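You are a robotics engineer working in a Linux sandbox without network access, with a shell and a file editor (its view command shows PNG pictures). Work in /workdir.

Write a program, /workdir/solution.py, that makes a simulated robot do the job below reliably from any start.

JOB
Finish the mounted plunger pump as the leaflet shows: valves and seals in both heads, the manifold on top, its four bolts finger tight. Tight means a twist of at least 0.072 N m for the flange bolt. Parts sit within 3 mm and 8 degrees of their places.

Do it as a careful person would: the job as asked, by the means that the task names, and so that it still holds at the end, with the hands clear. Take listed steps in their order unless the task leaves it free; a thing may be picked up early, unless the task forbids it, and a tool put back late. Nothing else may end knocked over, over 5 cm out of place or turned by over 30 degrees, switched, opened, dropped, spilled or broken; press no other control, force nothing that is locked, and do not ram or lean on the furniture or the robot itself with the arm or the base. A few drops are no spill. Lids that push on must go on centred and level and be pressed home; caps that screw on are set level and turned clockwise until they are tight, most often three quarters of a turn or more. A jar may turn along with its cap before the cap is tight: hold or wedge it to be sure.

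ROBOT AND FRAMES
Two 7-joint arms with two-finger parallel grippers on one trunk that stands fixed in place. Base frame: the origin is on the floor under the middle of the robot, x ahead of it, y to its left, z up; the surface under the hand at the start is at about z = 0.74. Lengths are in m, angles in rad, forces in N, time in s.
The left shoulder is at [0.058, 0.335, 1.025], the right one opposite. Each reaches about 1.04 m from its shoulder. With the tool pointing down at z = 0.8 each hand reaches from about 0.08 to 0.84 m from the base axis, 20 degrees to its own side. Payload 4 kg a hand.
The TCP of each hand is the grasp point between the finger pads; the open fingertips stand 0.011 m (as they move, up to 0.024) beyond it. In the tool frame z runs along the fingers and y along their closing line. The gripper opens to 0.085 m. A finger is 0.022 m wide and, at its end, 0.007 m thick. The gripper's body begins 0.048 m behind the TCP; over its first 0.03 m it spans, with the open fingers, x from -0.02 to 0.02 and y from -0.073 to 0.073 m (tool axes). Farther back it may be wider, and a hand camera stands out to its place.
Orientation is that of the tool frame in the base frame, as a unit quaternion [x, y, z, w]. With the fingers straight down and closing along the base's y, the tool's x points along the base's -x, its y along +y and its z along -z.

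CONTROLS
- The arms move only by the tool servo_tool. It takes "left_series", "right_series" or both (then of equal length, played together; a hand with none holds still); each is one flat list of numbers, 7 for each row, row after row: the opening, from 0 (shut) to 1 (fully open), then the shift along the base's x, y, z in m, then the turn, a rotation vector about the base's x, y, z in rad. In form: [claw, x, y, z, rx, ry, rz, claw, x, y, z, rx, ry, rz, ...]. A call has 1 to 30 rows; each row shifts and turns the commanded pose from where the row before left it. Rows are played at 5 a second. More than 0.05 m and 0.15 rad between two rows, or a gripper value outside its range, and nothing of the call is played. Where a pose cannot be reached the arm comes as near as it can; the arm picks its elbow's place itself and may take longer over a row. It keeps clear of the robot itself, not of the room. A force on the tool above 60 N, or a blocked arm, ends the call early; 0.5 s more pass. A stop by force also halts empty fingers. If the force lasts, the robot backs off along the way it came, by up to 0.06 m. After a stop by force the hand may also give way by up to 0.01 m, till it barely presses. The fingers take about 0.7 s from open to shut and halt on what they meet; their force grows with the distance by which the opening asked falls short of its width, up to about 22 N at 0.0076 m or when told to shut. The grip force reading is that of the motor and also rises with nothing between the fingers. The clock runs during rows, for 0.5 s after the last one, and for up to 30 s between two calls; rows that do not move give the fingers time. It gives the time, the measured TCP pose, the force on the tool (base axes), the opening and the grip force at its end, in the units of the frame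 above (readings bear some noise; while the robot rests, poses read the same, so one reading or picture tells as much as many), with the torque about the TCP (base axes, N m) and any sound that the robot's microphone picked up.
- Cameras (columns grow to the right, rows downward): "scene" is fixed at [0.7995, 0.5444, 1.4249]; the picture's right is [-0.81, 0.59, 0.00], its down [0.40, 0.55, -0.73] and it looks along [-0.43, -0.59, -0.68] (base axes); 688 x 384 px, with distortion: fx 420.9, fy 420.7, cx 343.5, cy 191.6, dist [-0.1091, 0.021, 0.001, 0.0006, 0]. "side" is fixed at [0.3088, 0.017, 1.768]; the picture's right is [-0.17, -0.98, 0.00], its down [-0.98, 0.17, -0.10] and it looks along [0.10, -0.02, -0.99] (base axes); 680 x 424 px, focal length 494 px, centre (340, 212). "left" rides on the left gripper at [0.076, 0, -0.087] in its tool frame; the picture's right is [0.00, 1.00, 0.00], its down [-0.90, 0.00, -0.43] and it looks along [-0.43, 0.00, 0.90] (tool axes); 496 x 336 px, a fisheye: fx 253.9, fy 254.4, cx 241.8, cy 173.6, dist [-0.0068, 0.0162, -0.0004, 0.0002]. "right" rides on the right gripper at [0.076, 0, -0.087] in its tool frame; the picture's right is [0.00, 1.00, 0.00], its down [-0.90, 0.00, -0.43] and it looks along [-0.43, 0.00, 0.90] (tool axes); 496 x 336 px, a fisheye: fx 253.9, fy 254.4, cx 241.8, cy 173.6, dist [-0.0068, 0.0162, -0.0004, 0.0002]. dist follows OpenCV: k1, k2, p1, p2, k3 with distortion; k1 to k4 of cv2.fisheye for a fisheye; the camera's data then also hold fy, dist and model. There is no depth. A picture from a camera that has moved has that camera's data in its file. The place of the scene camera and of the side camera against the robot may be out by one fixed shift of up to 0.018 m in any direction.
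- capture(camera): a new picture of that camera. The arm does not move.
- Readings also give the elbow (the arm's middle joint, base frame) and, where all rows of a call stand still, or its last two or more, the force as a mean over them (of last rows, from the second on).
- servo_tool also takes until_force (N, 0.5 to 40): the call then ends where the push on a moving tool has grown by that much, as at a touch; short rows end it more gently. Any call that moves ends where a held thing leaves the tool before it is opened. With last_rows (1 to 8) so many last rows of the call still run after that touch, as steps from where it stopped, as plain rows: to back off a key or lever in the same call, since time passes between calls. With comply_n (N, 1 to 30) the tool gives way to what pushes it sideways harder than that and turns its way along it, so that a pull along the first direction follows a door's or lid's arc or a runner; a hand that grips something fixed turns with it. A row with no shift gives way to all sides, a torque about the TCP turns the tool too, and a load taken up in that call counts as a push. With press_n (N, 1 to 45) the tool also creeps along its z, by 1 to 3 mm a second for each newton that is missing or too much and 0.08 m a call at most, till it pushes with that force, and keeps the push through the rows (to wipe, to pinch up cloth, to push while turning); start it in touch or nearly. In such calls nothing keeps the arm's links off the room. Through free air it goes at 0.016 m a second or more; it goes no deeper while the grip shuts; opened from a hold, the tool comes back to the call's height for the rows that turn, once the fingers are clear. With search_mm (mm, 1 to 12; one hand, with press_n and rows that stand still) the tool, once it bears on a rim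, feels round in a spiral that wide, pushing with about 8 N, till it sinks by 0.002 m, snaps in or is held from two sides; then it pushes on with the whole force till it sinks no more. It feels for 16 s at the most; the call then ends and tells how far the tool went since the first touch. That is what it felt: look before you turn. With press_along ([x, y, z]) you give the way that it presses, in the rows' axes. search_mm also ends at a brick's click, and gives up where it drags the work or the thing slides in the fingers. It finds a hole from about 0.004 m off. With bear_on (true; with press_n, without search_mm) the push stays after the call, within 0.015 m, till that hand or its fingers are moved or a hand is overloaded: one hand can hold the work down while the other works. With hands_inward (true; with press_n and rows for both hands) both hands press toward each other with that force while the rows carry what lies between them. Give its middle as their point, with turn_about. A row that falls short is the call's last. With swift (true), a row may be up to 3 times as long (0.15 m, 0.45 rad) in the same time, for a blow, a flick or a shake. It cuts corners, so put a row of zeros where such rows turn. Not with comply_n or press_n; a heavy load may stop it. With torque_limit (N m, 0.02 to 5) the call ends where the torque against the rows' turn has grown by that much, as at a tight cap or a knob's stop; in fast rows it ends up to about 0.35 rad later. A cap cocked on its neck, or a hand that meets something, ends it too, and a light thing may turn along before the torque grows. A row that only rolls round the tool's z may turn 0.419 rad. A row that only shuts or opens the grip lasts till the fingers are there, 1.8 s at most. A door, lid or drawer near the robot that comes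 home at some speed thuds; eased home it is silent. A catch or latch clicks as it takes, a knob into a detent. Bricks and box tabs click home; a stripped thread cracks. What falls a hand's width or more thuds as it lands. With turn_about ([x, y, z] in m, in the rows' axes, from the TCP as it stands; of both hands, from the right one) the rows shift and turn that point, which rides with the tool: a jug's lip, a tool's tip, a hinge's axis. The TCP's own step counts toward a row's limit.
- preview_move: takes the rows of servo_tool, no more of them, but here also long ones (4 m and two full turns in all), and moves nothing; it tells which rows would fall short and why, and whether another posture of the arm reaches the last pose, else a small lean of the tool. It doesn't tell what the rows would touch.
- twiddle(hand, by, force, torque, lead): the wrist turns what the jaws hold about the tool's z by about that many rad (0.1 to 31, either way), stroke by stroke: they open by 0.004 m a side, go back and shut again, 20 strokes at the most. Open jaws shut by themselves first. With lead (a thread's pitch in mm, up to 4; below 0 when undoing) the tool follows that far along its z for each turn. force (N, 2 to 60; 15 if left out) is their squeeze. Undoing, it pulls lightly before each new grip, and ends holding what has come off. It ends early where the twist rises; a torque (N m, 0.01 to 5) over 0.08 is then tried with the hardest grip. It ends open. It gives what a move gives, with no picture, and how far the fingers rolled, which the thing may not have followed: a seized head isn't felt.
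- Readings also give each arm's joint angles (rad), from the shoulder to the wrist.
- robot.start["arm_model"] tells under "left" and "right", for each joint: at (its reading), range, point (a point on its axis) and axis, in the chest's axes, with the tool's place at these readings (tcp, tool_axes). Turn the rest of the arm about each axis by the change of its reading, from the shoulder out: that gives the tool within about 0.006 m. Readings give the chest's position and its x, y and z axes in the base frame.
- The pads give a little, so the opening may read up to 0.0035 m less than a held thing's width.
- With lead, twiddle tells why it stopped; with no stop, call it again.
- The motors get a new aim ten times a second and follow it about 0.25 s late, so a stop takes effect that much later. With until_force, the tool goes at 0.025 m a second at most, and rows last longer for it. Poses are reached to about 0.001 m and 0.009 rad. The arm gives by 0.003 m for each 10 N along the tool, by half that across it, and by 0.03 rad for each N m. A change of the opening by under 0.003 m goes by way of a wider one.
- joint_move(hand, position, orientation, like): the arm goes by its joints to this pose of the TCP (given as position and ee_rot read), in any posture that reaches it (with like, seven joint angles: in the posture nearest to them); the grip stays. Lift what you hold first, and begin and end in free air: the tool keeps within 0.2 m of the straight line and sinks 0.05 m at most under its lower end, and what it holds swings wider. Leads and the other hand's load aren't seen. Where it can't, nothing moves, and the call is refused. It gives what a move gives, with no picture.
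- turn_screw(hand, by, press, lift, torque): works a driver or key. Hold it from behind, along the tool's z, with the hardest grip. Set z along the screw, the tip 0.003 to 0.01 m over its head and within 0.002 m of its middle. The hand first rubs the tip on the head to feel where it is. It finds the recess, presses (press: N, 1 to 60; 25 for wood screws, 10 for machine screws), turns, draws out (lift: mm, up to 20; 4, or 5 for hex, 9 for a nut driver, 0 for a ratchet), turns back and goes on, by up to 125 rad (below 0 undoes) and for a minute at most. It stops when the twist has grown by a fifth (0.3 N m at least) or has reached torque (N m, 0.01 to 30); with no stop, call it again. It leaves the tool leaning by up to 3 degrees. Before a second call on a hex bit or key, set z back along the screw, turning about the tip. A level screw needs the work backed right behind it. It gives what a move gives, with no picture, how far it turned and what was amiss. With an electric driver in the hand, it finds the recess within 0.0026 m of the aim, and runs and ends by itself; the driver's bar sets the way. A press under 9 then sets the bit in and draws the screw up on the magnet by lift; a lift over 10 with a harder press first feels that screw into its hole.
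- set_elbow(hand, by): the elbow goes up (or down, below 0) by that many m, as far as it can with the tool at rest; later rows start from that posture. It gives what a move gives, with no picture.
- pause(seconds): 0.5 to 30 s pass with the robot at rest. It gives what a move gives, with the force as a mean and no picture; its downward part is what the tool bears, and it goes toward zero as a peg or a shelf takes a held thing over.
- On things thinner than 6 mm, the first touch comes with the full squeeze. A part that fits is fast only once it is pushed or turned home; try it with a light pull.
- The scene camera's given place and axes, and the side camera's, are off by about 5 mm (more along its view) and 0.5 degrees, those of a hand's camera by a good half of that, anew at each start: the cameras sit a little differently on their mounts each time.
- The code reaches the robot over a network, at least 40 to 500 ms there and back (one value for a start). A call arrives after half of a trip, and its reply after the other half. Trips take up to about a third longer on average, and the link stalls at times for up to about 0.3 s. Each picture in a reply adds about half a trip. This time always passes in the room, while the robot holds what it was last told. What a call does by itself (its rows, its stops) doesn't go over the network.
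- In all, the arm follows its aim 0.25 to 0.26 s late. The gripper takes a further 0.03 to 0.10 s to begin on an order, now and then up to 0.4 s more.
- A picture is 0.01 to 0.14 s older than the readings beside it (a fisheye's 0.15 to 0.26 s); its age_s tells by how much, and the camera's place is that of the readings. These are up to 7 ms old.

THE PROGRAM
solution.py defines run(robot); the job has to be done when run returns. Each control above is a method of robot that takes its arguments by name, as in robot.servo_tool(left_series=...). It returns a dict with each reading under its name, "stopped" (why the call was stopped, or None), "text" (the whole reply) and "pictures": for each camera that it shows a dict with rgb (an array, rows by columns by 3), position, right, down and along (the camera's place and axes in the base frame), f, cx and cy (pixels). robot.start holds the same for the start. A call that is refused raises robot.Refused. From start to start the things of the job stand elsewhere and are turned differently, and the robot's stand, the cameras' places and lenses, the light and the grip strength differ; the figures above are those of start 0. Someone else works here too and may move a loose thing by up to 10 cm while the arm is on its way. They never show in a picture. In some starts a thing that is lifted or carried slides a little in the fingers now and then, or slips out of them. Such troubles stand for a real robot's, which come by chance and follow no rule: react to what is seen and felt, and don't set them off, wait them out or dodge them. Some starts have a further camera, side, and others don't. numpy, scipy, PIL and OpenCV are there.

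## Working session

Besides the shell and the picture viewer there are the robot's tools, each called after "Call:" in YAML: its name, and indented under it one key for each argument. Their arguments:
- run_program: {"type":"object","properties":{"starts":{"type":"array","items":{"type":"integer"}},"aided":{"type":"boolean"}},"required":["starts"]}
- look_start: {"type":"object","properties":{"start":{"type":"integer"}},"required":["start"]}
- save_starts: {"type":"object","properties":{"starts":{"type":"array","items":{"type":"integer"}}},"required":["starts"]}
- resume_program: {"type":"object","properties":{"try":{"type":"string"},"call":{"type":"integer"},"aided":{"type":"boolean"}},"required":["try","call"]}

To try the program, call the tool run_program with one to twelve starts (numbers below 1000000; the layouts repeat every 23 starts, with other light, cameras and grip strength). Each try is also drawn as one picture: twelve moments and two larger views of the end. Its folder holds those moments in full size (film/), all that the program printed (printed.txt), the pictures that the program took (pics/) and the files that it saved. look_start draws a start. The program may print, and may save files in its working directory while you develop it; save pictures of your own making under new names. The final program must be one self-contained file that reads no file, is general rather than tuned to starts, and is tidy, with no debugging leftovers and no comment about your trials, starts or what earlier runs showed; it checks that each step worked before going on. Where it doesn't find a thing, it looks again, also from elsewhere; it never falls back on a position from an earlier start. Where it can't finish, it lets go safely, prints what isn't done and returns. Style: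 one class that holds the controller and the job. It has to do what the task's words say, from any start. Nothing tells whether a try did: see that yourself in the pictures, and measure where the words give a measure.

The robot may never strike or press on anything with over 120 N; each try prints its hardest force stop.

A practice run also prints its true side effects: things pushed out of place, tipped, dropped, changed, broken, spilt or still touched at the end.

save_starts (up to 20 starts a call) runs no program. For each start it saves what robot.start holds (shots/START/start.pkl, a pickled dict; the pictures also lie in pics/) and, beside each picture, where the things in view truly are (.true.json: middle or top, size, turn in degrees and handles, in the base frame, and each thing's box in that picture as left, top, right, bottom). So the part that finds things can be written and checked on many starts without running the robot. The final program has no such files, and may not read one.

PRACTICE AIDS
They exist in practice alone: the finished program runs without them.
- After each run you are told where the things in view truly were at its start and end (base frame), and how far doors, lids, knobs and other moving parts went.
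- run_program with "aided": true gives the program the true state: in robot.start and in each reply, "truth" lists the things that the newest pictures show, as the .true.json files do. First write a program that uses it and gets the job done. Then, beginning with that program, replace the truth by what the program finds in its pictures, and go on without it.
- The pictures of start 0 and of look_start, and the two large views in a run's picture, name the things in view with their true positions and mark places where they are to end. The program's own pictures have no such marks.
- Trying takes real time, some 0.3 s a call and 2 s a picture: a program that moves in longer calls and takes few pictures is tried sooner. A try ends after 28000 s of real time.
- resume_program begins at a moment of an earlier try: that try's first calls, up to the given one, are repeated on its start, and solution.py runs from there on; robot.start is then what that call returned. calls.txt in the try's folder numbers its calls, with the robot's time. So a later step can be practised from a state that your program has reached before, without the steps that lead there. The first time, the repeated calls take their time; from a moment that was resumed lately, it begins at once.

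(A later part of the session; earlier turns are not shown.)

View /tmp/m_scene_0.png

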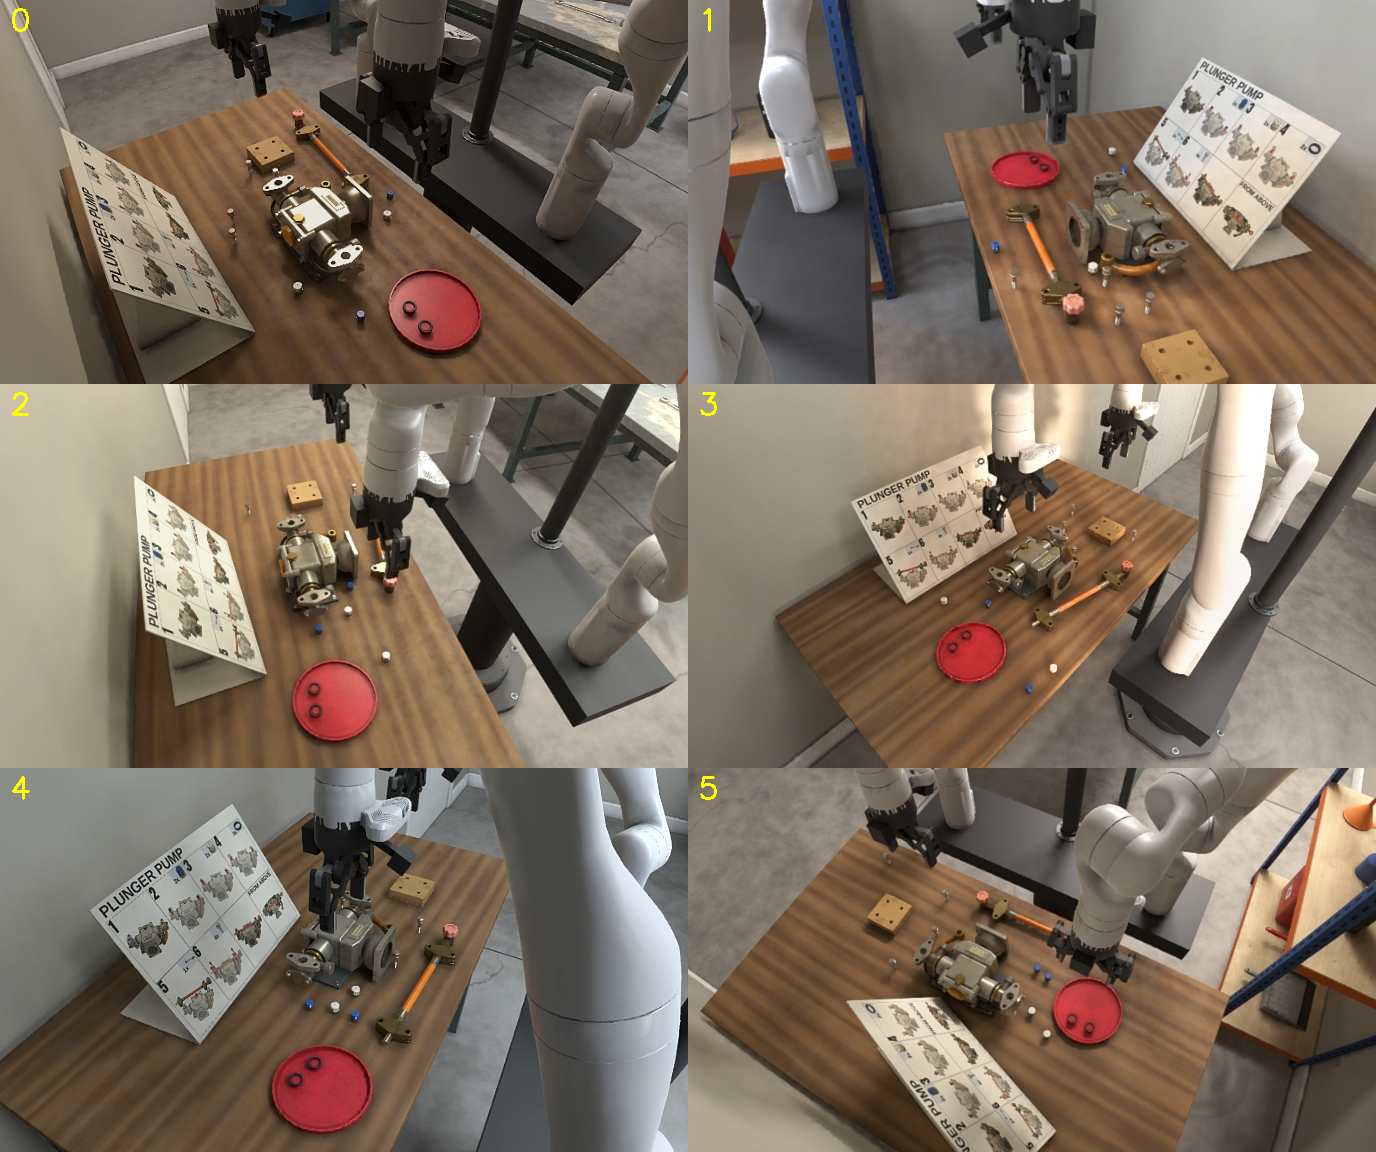

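View /tmp/m_side_0.png

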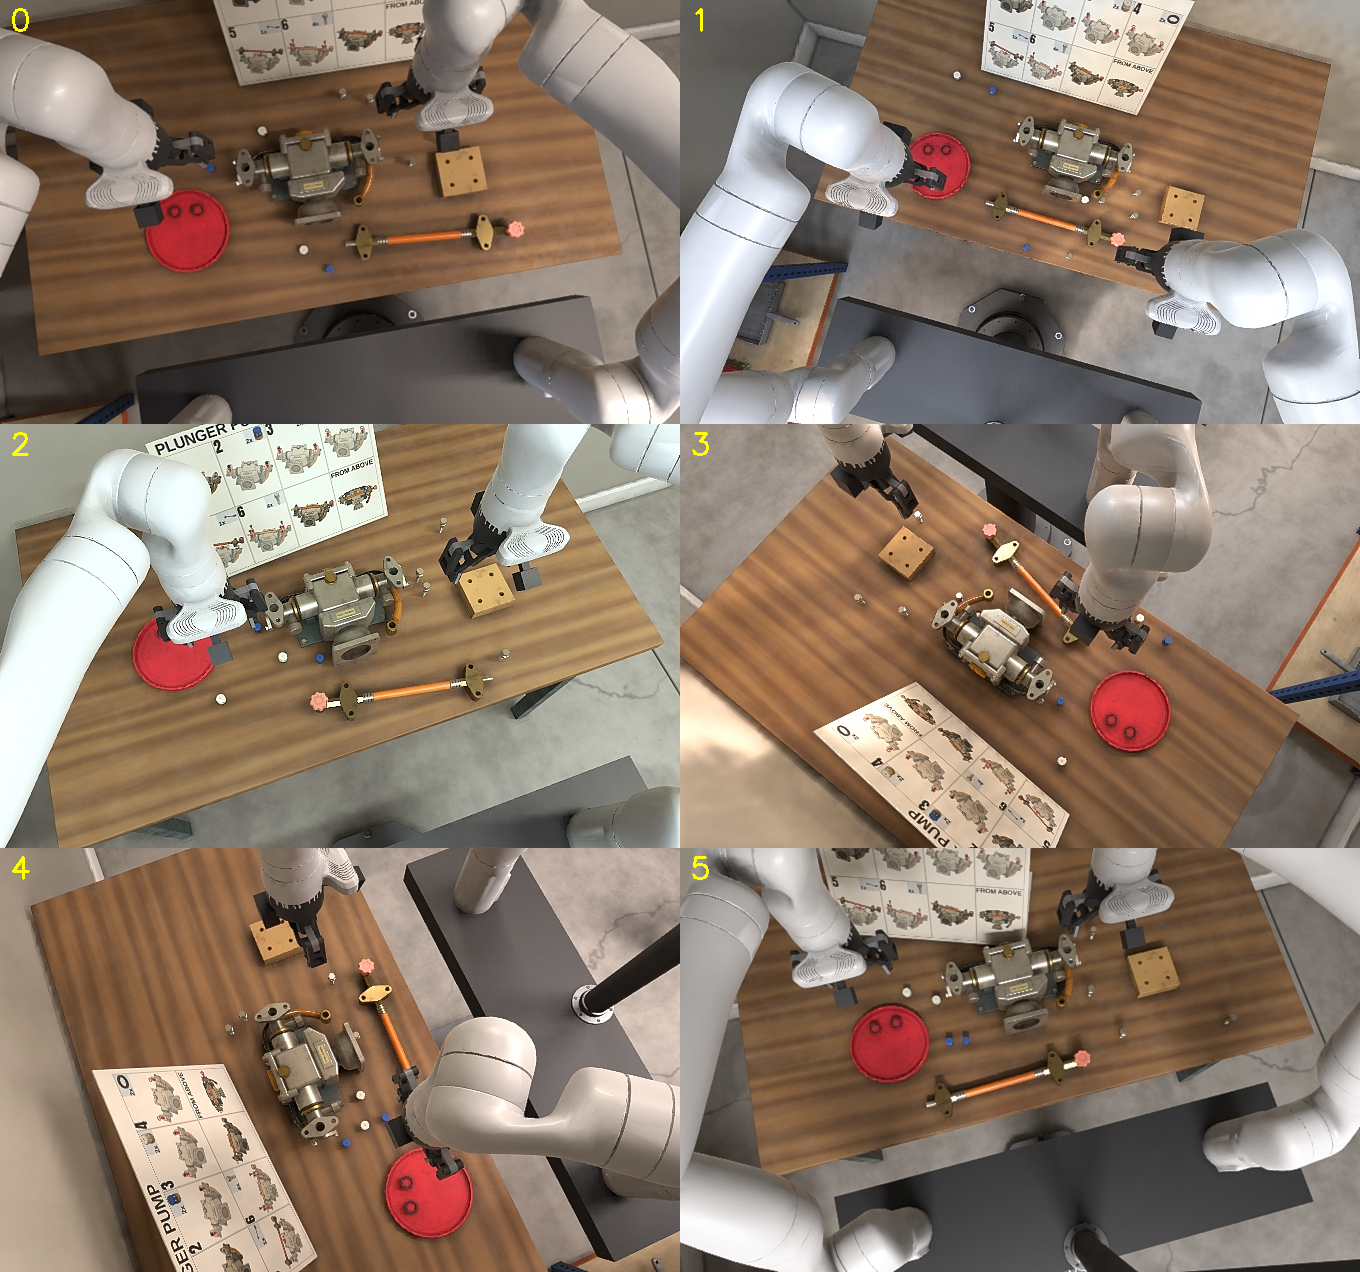

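View /tmp/m_side_1.png

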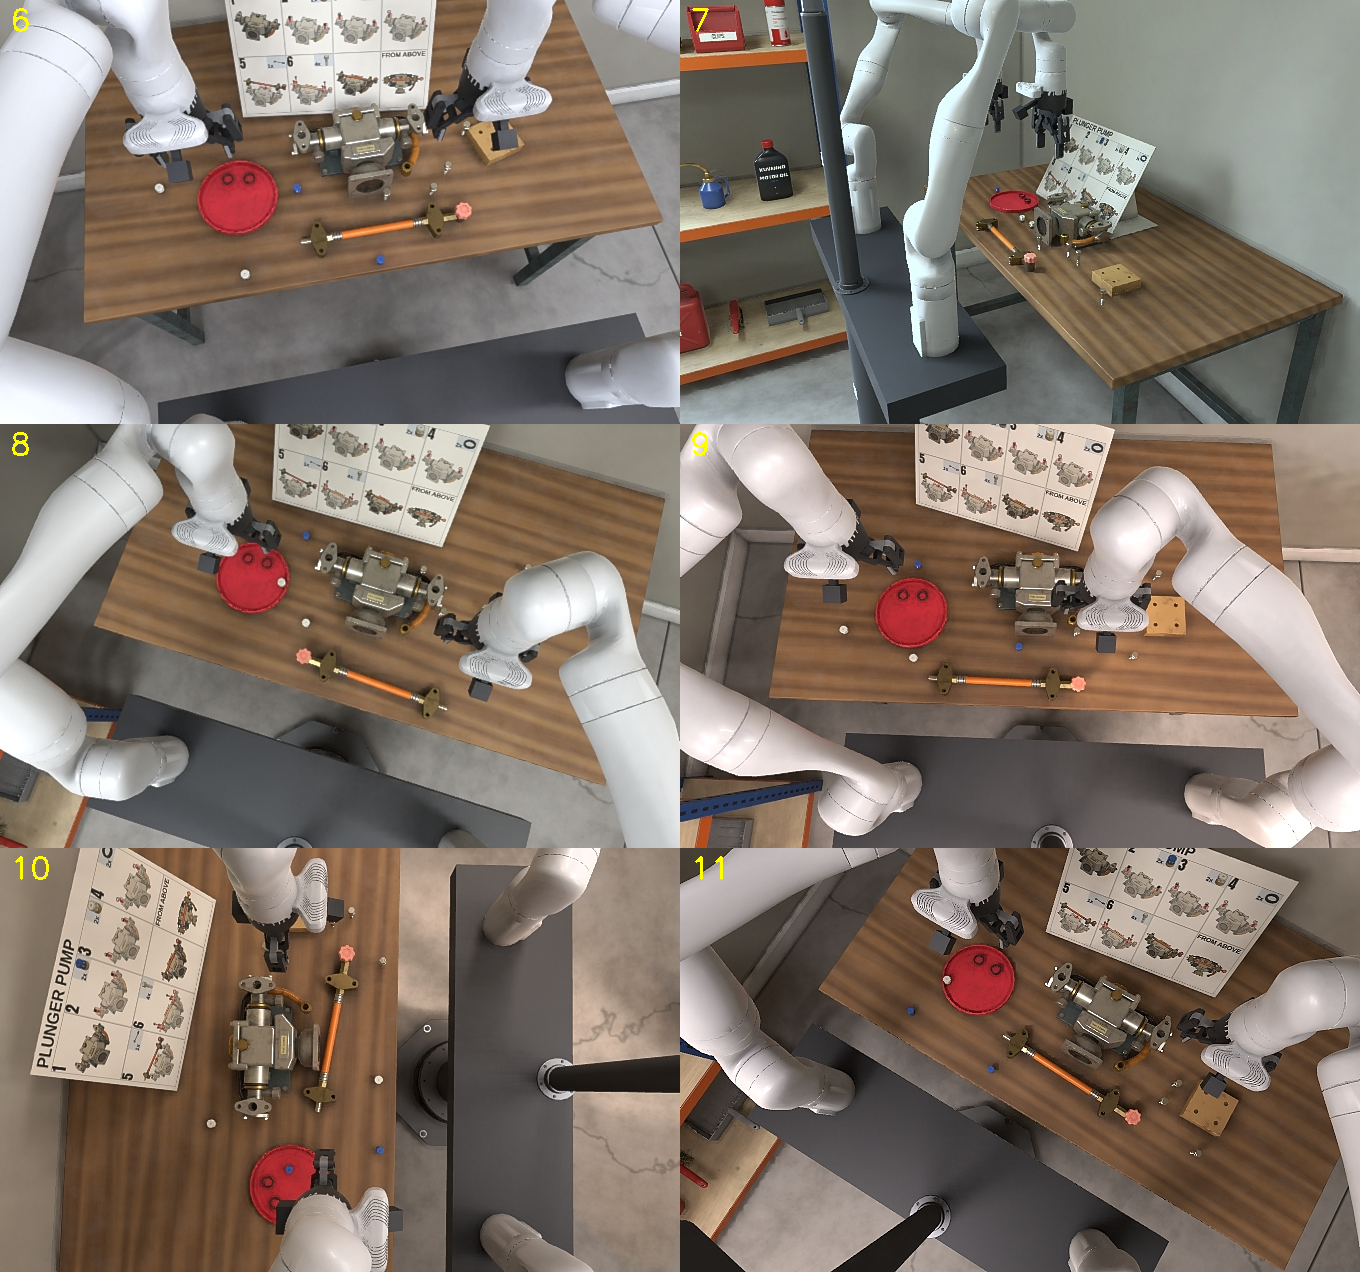

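View /tmp/m_side_2.png

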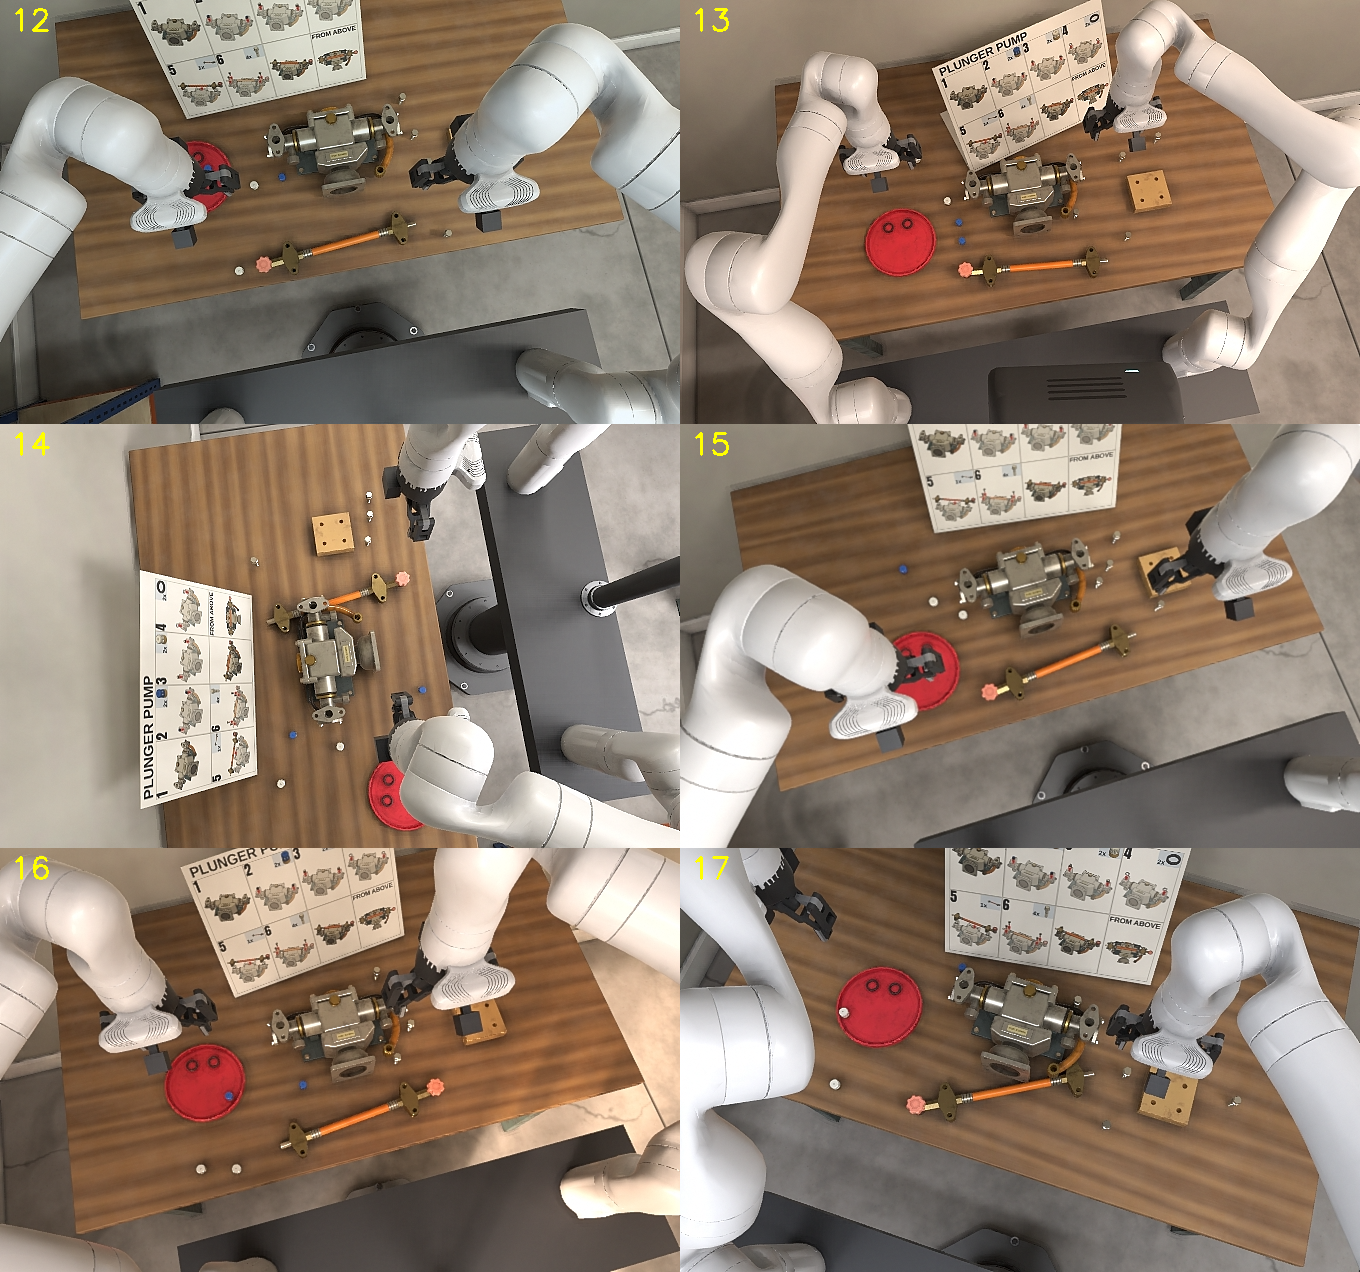

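View /tmp/m_side_3.png

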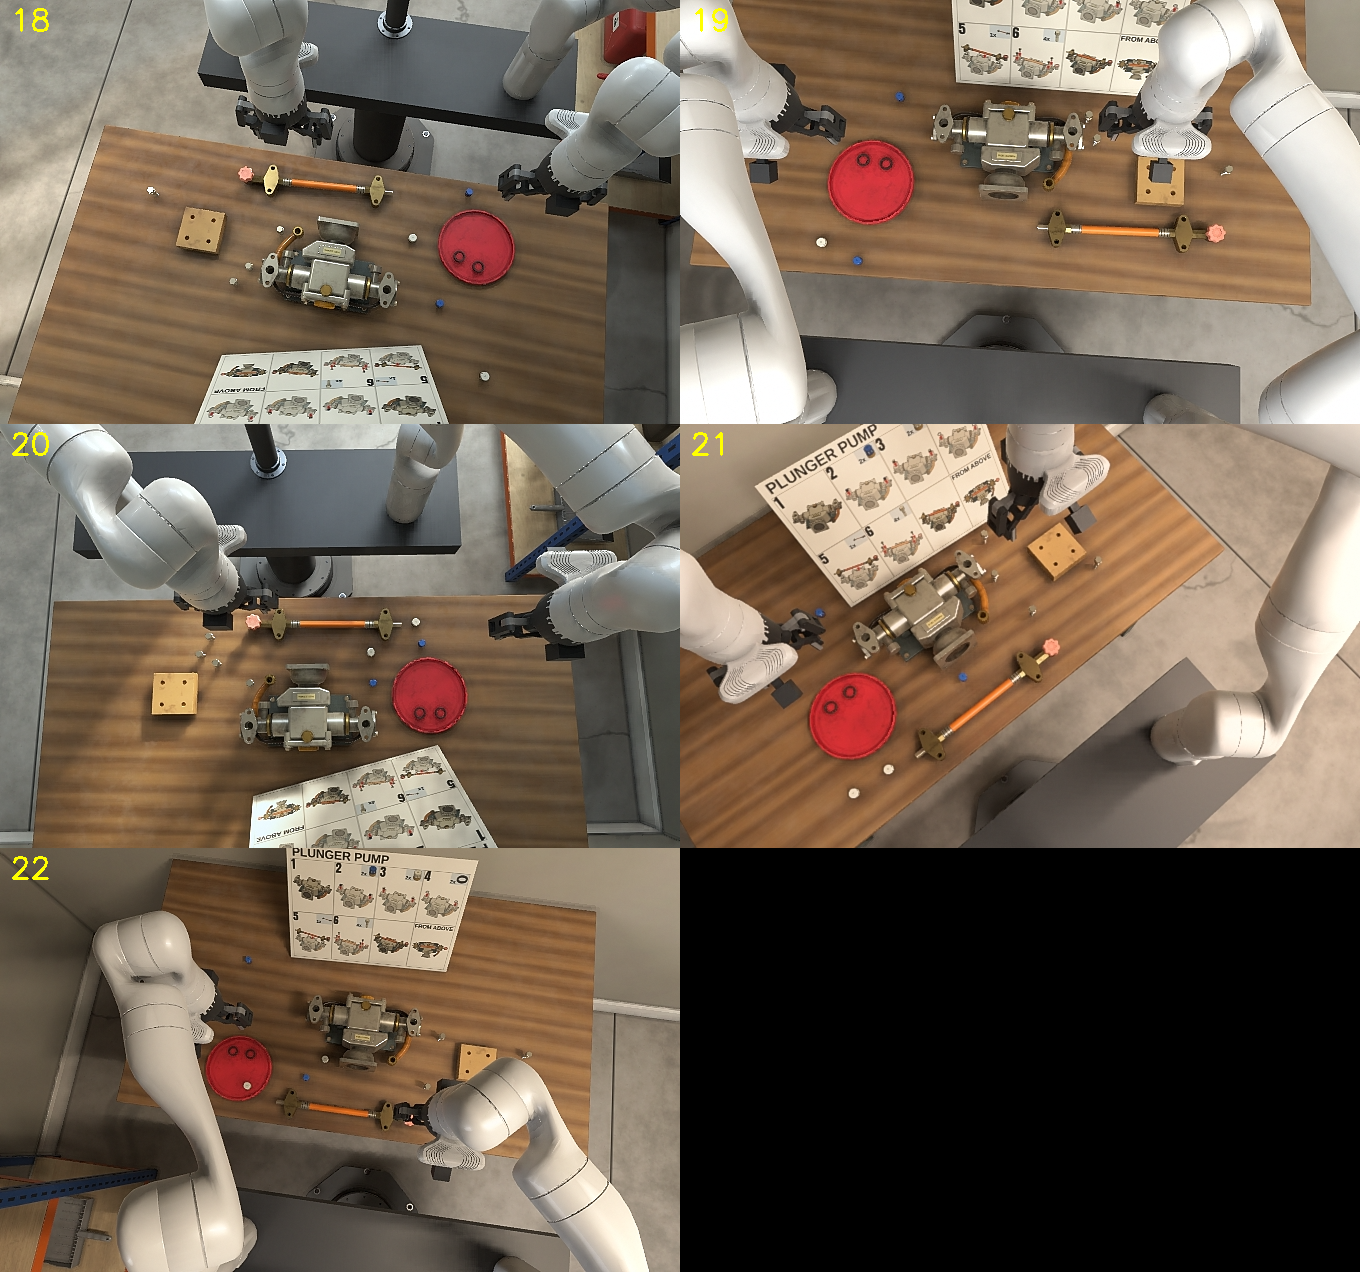

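```bash
cd /workdir; python3 - <<'E'
import json,glob,pickle,numpy as np
for s in range(23):
    th={}
    for f in glob.glob(f'shots/{s}/pics/*.true.json'):
        for t in json.load(open(f))['things']:
            th[(t['name'],tuple(t['centre']))]=t
    out=[]
    for k in sorted(th):
        t=th[k]; n={'black port seal':'S','blue suction valve':'B','white delivery valve':'W','delivery manifold':'M','drilled bolt block':'K','flange bolt':'F','pump leaflet':'L','red valve dish':'D'}.get(t['name'],t['name'])
        c=t['centre']
        e=f"{n}({c[0]*1000:.0f},{c[1]*1000:.0f}"
        if n in 'ML': e+=f",y{t['yaw']:.0f}"
        if t['tilt']: e+=f",t{t['tilt']}"
        if n in 'BWF' and t['foot_top_z'][0]!=0.74: e+=f",z{t['foot_top_z']}"
        if n!='S': out.append(e+')')
    print(s,' '.join(out))
E
cat > solution.py <<'E'
import numpy as np
from scipy.spatial.transform import Rotation as Rot
from PIL import Image

def run(robot):
    st=dict(robot.start)
    def go(hand,p,R,claw=1.0):
        p0=np.array(st[hand+'_position']);R0=Rot.from_quat(st[hand+'_ee_rot'])
        d=np.array(p)-p0; rv=(R*R0.inv()).as_rotvec()
        n=int(max(1,np.ceil(max(np.linalg.norm(d)/0.04,np.linalg.norm(rv)/0.14))))
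        r=robot.servo_tool(**{hand+'_series':list(np.tile(np.r_[claw,d/n,rv/n],n))})
        st.update(r); print(r['text']); print(list(r['pictures']))
    def cap(c,name):
        r=robot.capture(camera=c); Image.fromarray(r['pictures'][c]['rgb']).save(name+'.png'); print(r['text'])
    D=Rot.from_quat([0,1,0,0])
    go('left',[0.45,0.45,1.1],D)
    T=Rot.from_euler('y',-0.5)*D
    go('right',[0.62,-0.04,1.0],T);cap('right','leaf0')
    go('right',[0.69,-0.13,0.93],T);cap('right','leaf1')
    go('right',[0.69,0.05,0.93],T);cap('right','leaf2')
    go('right',[0.67,0.05,0.88],T);cap('right','leaf3')
    go('right',[0.67,-0.13,0.88],T);cap('right','leaf4')
    go('right',[0.53,-0.10,0.95],D);cap('right','p0')
    go('right',[0.53,0.0,0.95],D);cap('right','p1')
    go('right',[0.53,0.15,0.95],D);cap('right','p2')
    go('right',[0.33,-0.17,0.90],D);cap('right','m0')
E
```

```text
0 B(306,46) B(551,252) M(335,-169,y-95) K(455,-250) F(490,-155) F(527,-221) F(634,-93) F(655,-40) L(810,-43,y-91) D(432,317) W(354,91) W(609,136)
1 B(409,47) B(772,237) M(488,-1,y-91) K(605,-300) F(417,-58) F(555,-187) F(571,-101) F(612,-181) D(548,320) W(563,-63) W(787,336)
2 B(525,15) B(628,112) M(408,-111,y80) K(555,-350) F(411,-321) F(593,-234) F(627,-234) F(724,-328) L(874,-15,y-85) D(637,276) W(508,217) W(551,83)
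3 B(274,634) B(519,524) M(344,330,y-103) K(455,50) F(371,19) F(467,215) F(566,136) F(602,41) L(776,455,y-93) D(446,653) W(267,559) W(616,597)
4 B(448,48) B(540,63) M(366,-93,y-92) K(505,-400) F(434,-260) F(438,-125) F(633,-256) F(669,-239) L(786,34,y-85) D(430,210) W(476,-12) W(492,46)
5 B(408,131) B(415,165) M(299,66,y-88) K(455,-300) F(308,-423) F(337,-194) F(445,-154) F(574,-198) L(750,118,y-110) D(445,290) W(514,172) W(548,230)
6 B(353,7) B(539,149) M(417,-17,y-90) K(579,-297) F(481,-131) F(488,-33) F(524,-173) F(613,-238) D(544,275) W(371,277) W(591,436)
7 B(545,404) B(584,152) M(393,20,y-91) K(555,-300) F(471,-361) F(472,-41) F(522,-169) F(524,-116) L(771,132,y-87) D(556,295) W(514,149) W(521,96)
8 B(609,420) B(632,196) M(349,-48,y87) K(505,-300) F(546,-154) F(581,-244) F(627,-87) F(701,-311) L(796,95,y-89) D(500,284) W(434,133) W(506,215,z[0.744, 0.763])
9 B(370,85) B(563,335) M(288,110,y-91) K(455,-250) F(356,-174) F(408,-45) F(527,-315) F(552,-233) D(445,340) W(336,325) W(396,492)
10 B(319,158) B(506,201,z[0.744, 0.764]) M(423,-92,y-99) K(505,-350) F(322,-236) F(390,-341) F(430,-322) F(566,-263) L(812,-178,y-99) D(504,236) W(325,11) W(673,111)
11 B(281,55) B(301,281) M(355,-104,y-92) K(455,-400) F(353,-417) F(414,-305) F(463,-312) F(576,-224) L(753,-76,y-81) D(445,190) W(405,249,z[0.744, 0.763]) W(630,285)
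12 B(562,127) B(609,284,z[0.744, 0.764]) M(391,33,y95) K(555,-300) F(372,-201) F(532,-193) F(601,-176) F(689,-167) L(844,114,y-87) D(596,319) W(375,249) W(555,190)
13 B(412,119) B(460,120) M(318,-37,y85) K(455,-350) F(349,-269) F(426,-161) F(553,-305) F(589,-405) L(738,-102,y-73) D(438,265) W(519,140) W(646,200)
14 B(404,152) B(716,210) M(568,-85,y-171) K(555,-250) F(456,-325) F(462,-277) F(476,-216) F(750,-207) D(480,373) W(612,252) W(757,314)
15 B(548,496) B(724,351) M(422,81,y96) K(555,-200) F(484,-161) F(570,-52) F(601,-86) F(661,-123) D(494,369) W(585,250) W(633,304)
16 B(410,156) B(424,309,z[0.744, 0.764]) M(313,54,y-84) K(455,-250) F(412,-49) F(477,-99) F(585,-324) F(618,-63) D(471,354) W(275,323) W(293,391)
17 B(472,503) B(686,252) M(468,95,y119) K(555,-200) F(463,-105) F(571,-114) F(578,-318) F(679,13) L(836,106,y-82) D(559,381) W(385,399) W(523,439,z[0.744, 0.763])
18 B(366,229) B(626,191) M(408,-117,y-87) K(555,-350) F(488,-477) F(529,-175) F(619,-225) F(656,-250) D(488,257) W(494,116) W(758,299)
19 B(312,271) B(646,224) M(403,-243,y-89) K(505,-300) F(532,-427) F(578,-172) F(624,-154) F(630,-210) L(781,-96,y-91) D(469,264) W(343,344) W(571,438)
20 B(399,356) B(487,243) M(352,135,y-91) K(505,-200) F(380,-123) F(420,-142) F(440,-105) F(485,-30) D(515,369) W(350,344) W(418,240)
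21 B(413,-79) B(706,71) M(345,-92,y-90) K(505,-400) F(429,-447) F(431,-273) F(541,-260) F(625,-299) L(764,-201,y-93) D(488,135) W(359,138) W(363,214)
22 B(462,225) B(755,428) M(391,114,y-90) K(555,-200) F(457,-140) F(478,-79) F(593,-322) F(611,-103) D(463,401) W(420,369,z[0.744, 0.763]) W(515,184)
```

Call:
run_program:
  starts: [0]
  aided: true

```text
start 0: the program ran to its end; ended at 25 s after 19 calls; force stops 0; side effects: none; picture: runs/003_start0/film.png
truly, at the start (base frame, m): blue suction valve middle [0.551, 0.252, 0.75], turned 137.0 degrees; white delivery valve middle [0.609, 0.136, 0.75], turned -57.0 degrees; black port seal middle [0.47, 0.291, 0.753], turned -95.0 degrees; blue suction valve middle [0.306, 0.046, 0.75], turned -126.0 degrees; white delivery valve middle [0.354, 0.091, 0.75], turned 103.0 degrees; black port seal middle [0.474, 0.337, 0.753], turned -95.0 degrees; delivery manifold middle [0.335, -0.169, 0.764], turned -95.0 degrees; flange bolt middle [0.527, -0.221, 0.761], turned 31.0 degrees; flange bolt middle [0.634, -0.093, 0.761], turned 6.0 degrees; flange bolt middle [0.655, -0.04, 0.761], turned 166.0 degrees; flange bolt middle [0.49, -0.155, 0.761], turned -121.0 degrees; drilled bolt block middle [0.455, -0.25, 0.754], turned -90.0 degrees; red valve dish middle [0.432, 0.317, 0.746], turned -95.0 degrees; pump leaflet middle [0.81, -0.043, 0.873], turned -91.0 degrees
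truly, at the end (base frame, m): blue suction valve middle [0.551, 0.252, 0.75], turned 137.0 degrees; white delivery valve middle [0.609, 0.136, 0.75], turned -57.0 degrees; black port seal middle [0.47, 0.291, 0.753], turned -95.0 degrees; blue suction valve middle [0.306, 0.046, 0.75], turned -126.0 degrees; white delivery valve middle [0.354, 0.091, 0.75], turned 103.0 degrees; black port seal middle [0.474, 0.337, 0.753], turned -95.0 degrees; delivery manifold middle [0.335, -0.169, 0.764], turned -95.0 degrees; flange bolt middle [0.527, -0.221, 0.761], turned 31.0 degrees; flange bolt middle [0.634, -0.093, 0.761], turned 6.0 degrees; flange bolt middle [0.655, -0.04, 0.761], turned 166.0 degrees; flange bolt middle [0.49, -0.155, 0.761], turned -121.0 degrees; drilled bolt block middle [0.455, -0.25, 0.754], turned -90.0 degrees; red valve dish middle [0.432, 0.317, 0.746], turned -95.0 degrees
st axes: [[1.0, 0.0, 0.0], [0.0, 1.0, 0.0], [0.0, 0.0, 1.0]]
[]
taken
time_s: 19.2
left_position: [0.4497, 0.4477, 1.1]
left_ee_rot: [-0.001, 1.0, 0.0, 0.0]
left_wrist_force: [-0.4, 1.0, -0.6]
left_wrist_torque: [0.01, 0.0, 0.06]
left_grip_width: 0.0852
left_grasp_force: 0.1
left_joint angles: [-1.042, 0.424, -1.155, 1.401, 0.387, 1.56, 3.058]
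left_elbow: [0.1376, 0.4821, 1.4103]
right_position: [0.5299, -0.0, 0.95]
right_ee_rot: [0.0, 1.0, -0.002, -0.001]
right_wrist_force: [0.3, 0.0, -0.5]
right_wrist_torque: [0.0, -0.01, -0.01]
right_grip_width: 0.0853
right_grasp_force: 0.0
right_joint angles: [0.309, 0.798, -0.663, 1.124, 0.469, 1.368, 2.229]
right_elbow: [0.3482, -0.2471, 1.321]
right joints allow a turn about the tool's z of: [5.934, -1.047]
chest position: [0.0001, -0.0, 1.0246]
chest axes: [[1.0, 0.0001, 0.0], [-0.0001, 1.0, 0.0], [0.0, 0.0, 1.0]]
[]
taken
time_s: 21.5
left_position: [0.4498, 0.4477, 1.1]
left_ee_rot: [-0.001, 1.0, 0.0, 0.0]
left_wrist_force: [0.7, 0.7, 0.0]
left_wrist_torque: [-0.02, -0.01, -0.03]
left_grip_width: 0.0852
left_grasp_force: 0.2
left_joint angles: [-1.042, 0.424, -1.155, 1.401, 0.387, 1.56, 3.058]
left_elbow: [0.1376, 0.4821, 1.4103]
right_position: [0.53, 0.1499, 0.9483]
right_ee_rot: [0.0, 1.0, -0.001, -0.002]
right_wrist_force: [-0.6, -0.2, 0.2]
right_wrist_torque: [0.0, 0.04, -0.03]
right_grip_width: 0.0853
right_grasp_force: 0.0
right_joint angles: [0.674, 1.07, -0.593, 0.492, 0.513, 1.653, 2.201]
right_elbow: [0.3512, -0.1045, 1.2321]
right joints allow a turn about the tool's z of: [5.411, -0.873]
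chest position: [0.0001, 0.0001, 1.0246]
chest axes: [[1.0, 0.0001, 0.0], [-0.0001, 1.0, 0.0], [0.0, 0.0, 1.0]]
[]
taken
time_s: 24.9
left_position: [0.4499, 0.4474, 1.1]
left_ee_rot: [-0.001, 1.0, 0.0, 0.0]
left_wrist_force: [-0.3, -0.8, -0.9]
left_wrist_torque: [0.0, 0.0, 0.02]
left_grip_width: 0.0852
left_grasp_force: 0.0
left_joint angles: [-1.04, 0.426, -1.154, 1.401, 0.386, 1.56, 3.058]
left_elbow: [0.1392, 0.4806, 1.4082]
right_position: [0.33, -0.1705, 0.9021]
right_ee_rot: [-0.001, 1.0, 0.002, 0.003]
right_wrist_force: [-1.1, 0.3, 1.4]
right_wrist_torque: [0.03, 0.03, 0.0]
right_grip_width: 0.0853
right_grasp_force: 0.0
right_joint angles: [-0.124, 0.321, -0.808, 2.126, 0.321, 0.81, 2.262]
right_elbow: [0.186, -0.3552, 1.4244]
right joints allow a turn about the tool's z of: [6.283, -1.92]
chest position: [0.0001, -0.0, 1.0246]
chest axes: [[1.0, -0.0001, 0.0], [0.0001, 1.0, 0.0], [0.0, 0.0, 1.0]]
[]
taken
```

```bash
cd /workdir; ls -R runs/003_start0 | head -60; cat runs/003_start0/calls.txt; python3 - <<'E'
from PIL import Image
import glob
d='runs/003_start0/'
import os
def find(n):
    return [f for f in glob.glob(d+'**/'+n+'.png',recursive=True)+glob.glob(n+'.png')][0]
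ims=[Image.open(find(f'leaf{i}')).rotate(180).resize((992,672),Image.LANCZOS) for i in (0,1,2,3)]
m=Image.new('RGB',(1984,1344))
for i,im in enumerate(ims): m.paste(im,(992*(i%2),672*(i//2)))
m.save('/tmp/a.png')
E
```

```text
runs/003_start0:
calls.txt
film
film.png
leaf0.png
leaf1.png
leaf2.png
leaf3.png
leaf4.png
m0.png
p0.png
p1.png
p2.png
pics
printed.txt
solution.py

runs/003_start0/film:
00_0s.png
01_0s.png
02_7s.png
03_7s.png
04_13s.png
05_13s.png
06_19s.png
07_19s.png
08_25s.png
09_25s.png
10_25s.png
11_25s.png

runs/003_start0/pics:
000_left.json
000_left.png
000_right.json
000_right.png
000_scene.json
000_scene.png
000_side.json
000_side.png
003_right.json
003_right.png
006_right.json
006_right.png
008_right.json
008_right.png
011_right.json
011_right.png
013_right.json
013_right.png
015_right.json
015_right.png
018_right.json
018_right.png
020_right.json
020_right.png
023_right.json
023_right.png
1 2.7 s servo_tool
2 4.2 s servo_tool
3 4.5 s capture
4 7.3 s servo_tool
5 7.6 s capture
6 10.3 s servo_tool
7 10.7 s capture
8 12.8 s servo_tool
9 13.1 s capture
10 15.1 s servo_tool
11 15.4 s capture
12 17.1 s servo_tool
13 17.4 s capture
14 19.2 s servo_tool
15 19.5 s capture
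16 21.5 s servo_tool
17 21.8 s capture
18 24.9 s servo_tool
19 25.1 s capture
```

View /tmp/a.png

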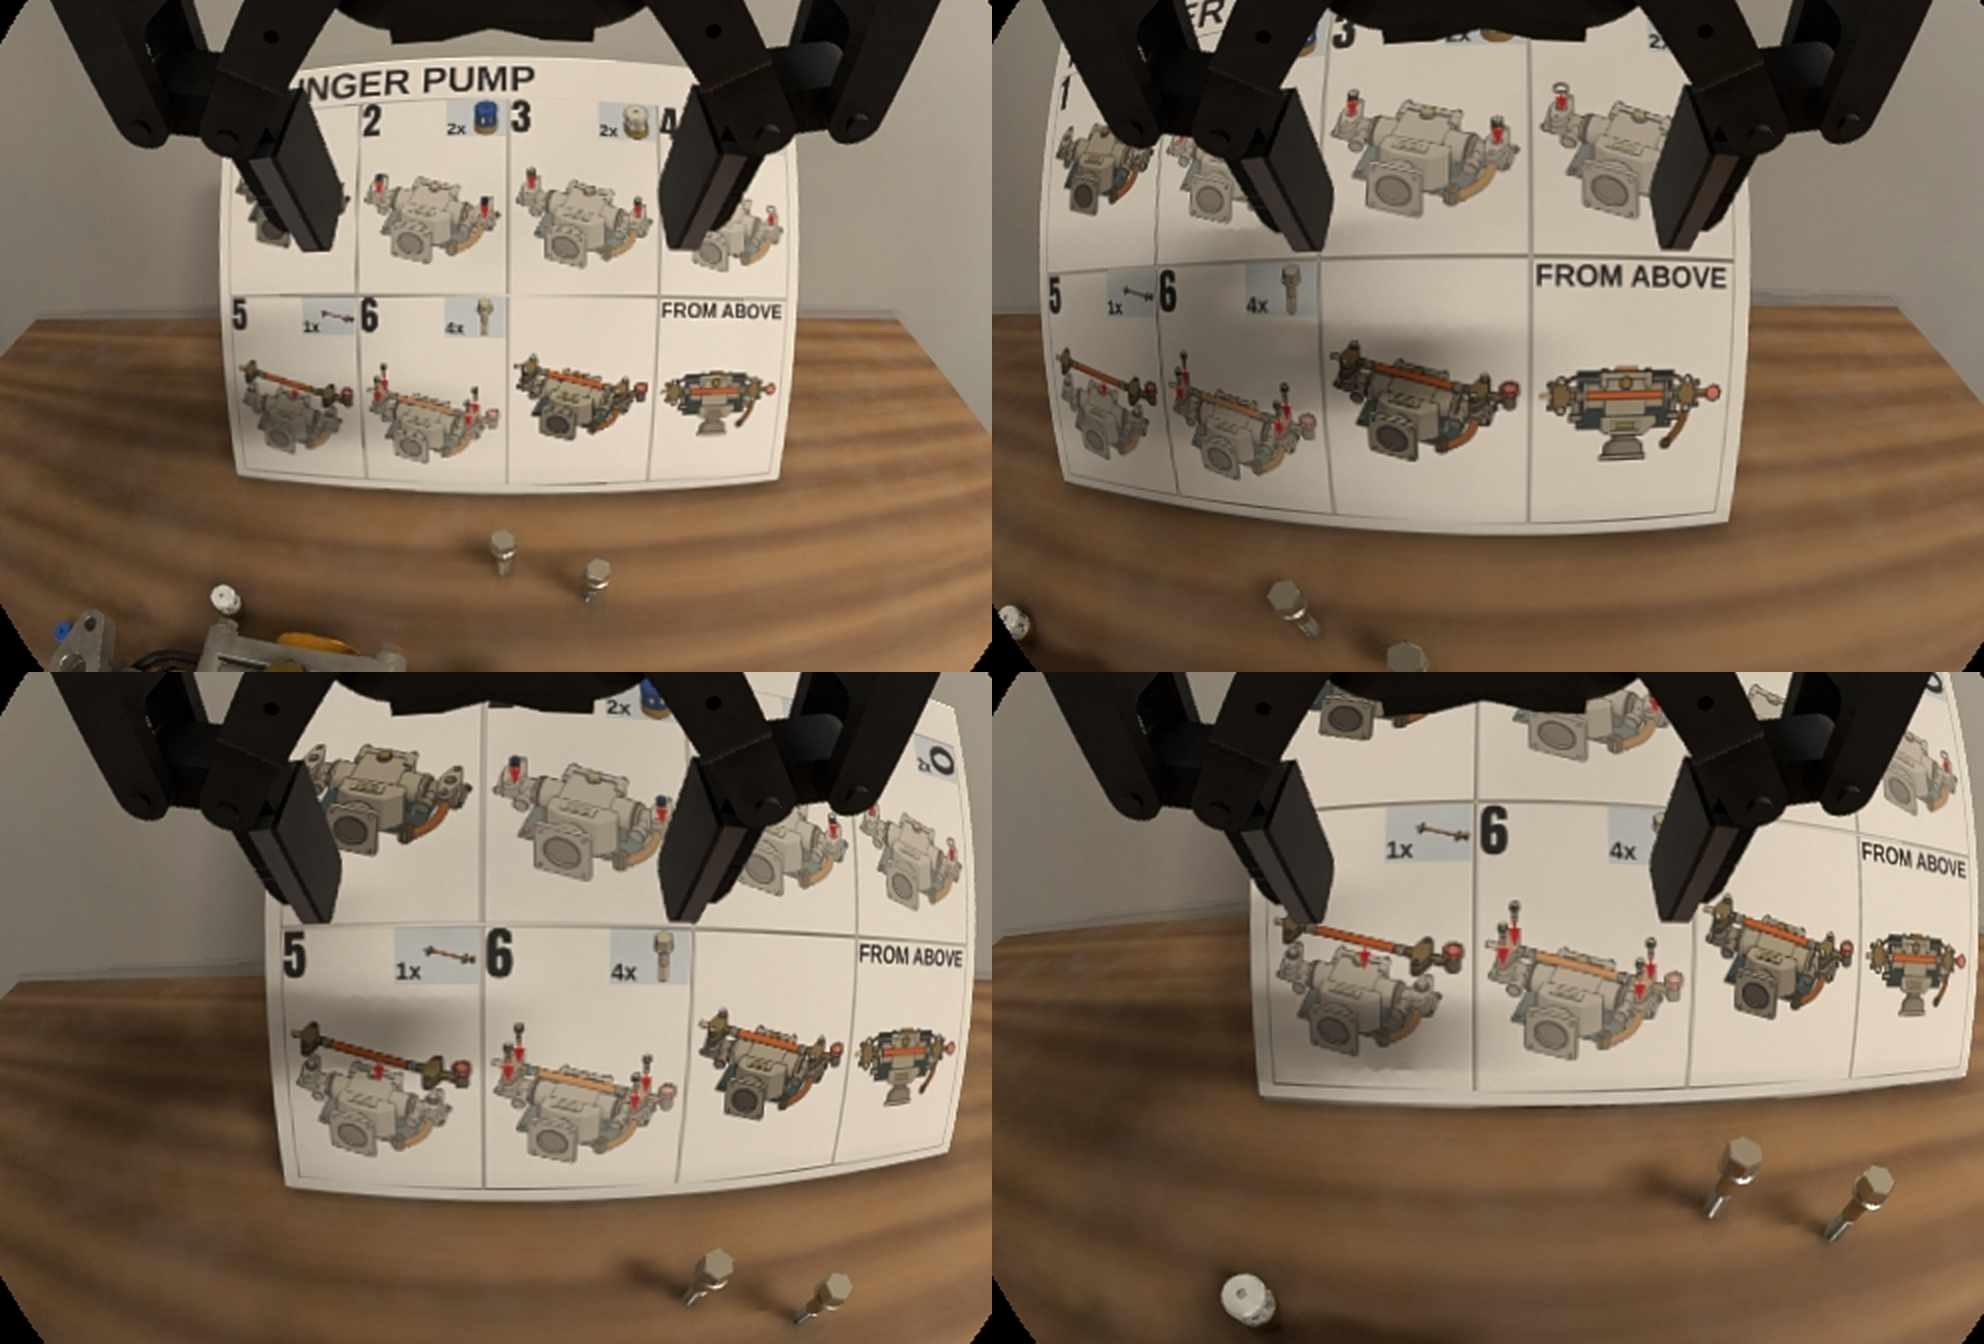

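```bash
cd /workdir; cat > mk.py <<'E'
import sys
from PIL import Image
# usage: mk.py scale cols files...
sc=float(sys.argv[1]);cols=int(sys.argv[2]);fs=sys.argv[3:]
ims=[Image.open(f).convert('RGB') for f in fs]
ims=[i.resize((int(i.width*sc),int(i.height*sc)),Image.LANCZOS) for i in ims]
w=max(i.width for i in ims);h=max(i.height for i in ims)
m=Image.new('RGB',(w*min(cols,len(ims)),h*((len(ims)+cols-1)//cols)))
for i,im in enumerate(ims): m.paste(im,(w*(i%cols),h*(i//cols)))
m.save('/tmp/a.png')
E
cd runs/003_start0; python3 ../../mk.py 1.8 2 p0.png p1.png p2.png m0.png; cat pics/015_right.json
```

```text
{"position": [0.4535, -0.1009, 1.037], "right": [0.0013, 1.0, -0.004], "down": [0.9029, 0.0006, 0.4299], "along": [0.4299, -0.0041, -0.9029], "f": 253.9, "cx": 241.8, "cy": 173.6, "fy": 254.4, "dist": [-0.0068, 0.0162, -0.0004, 0.0002], "model": "fisheye", "age_s": 0.224}
```

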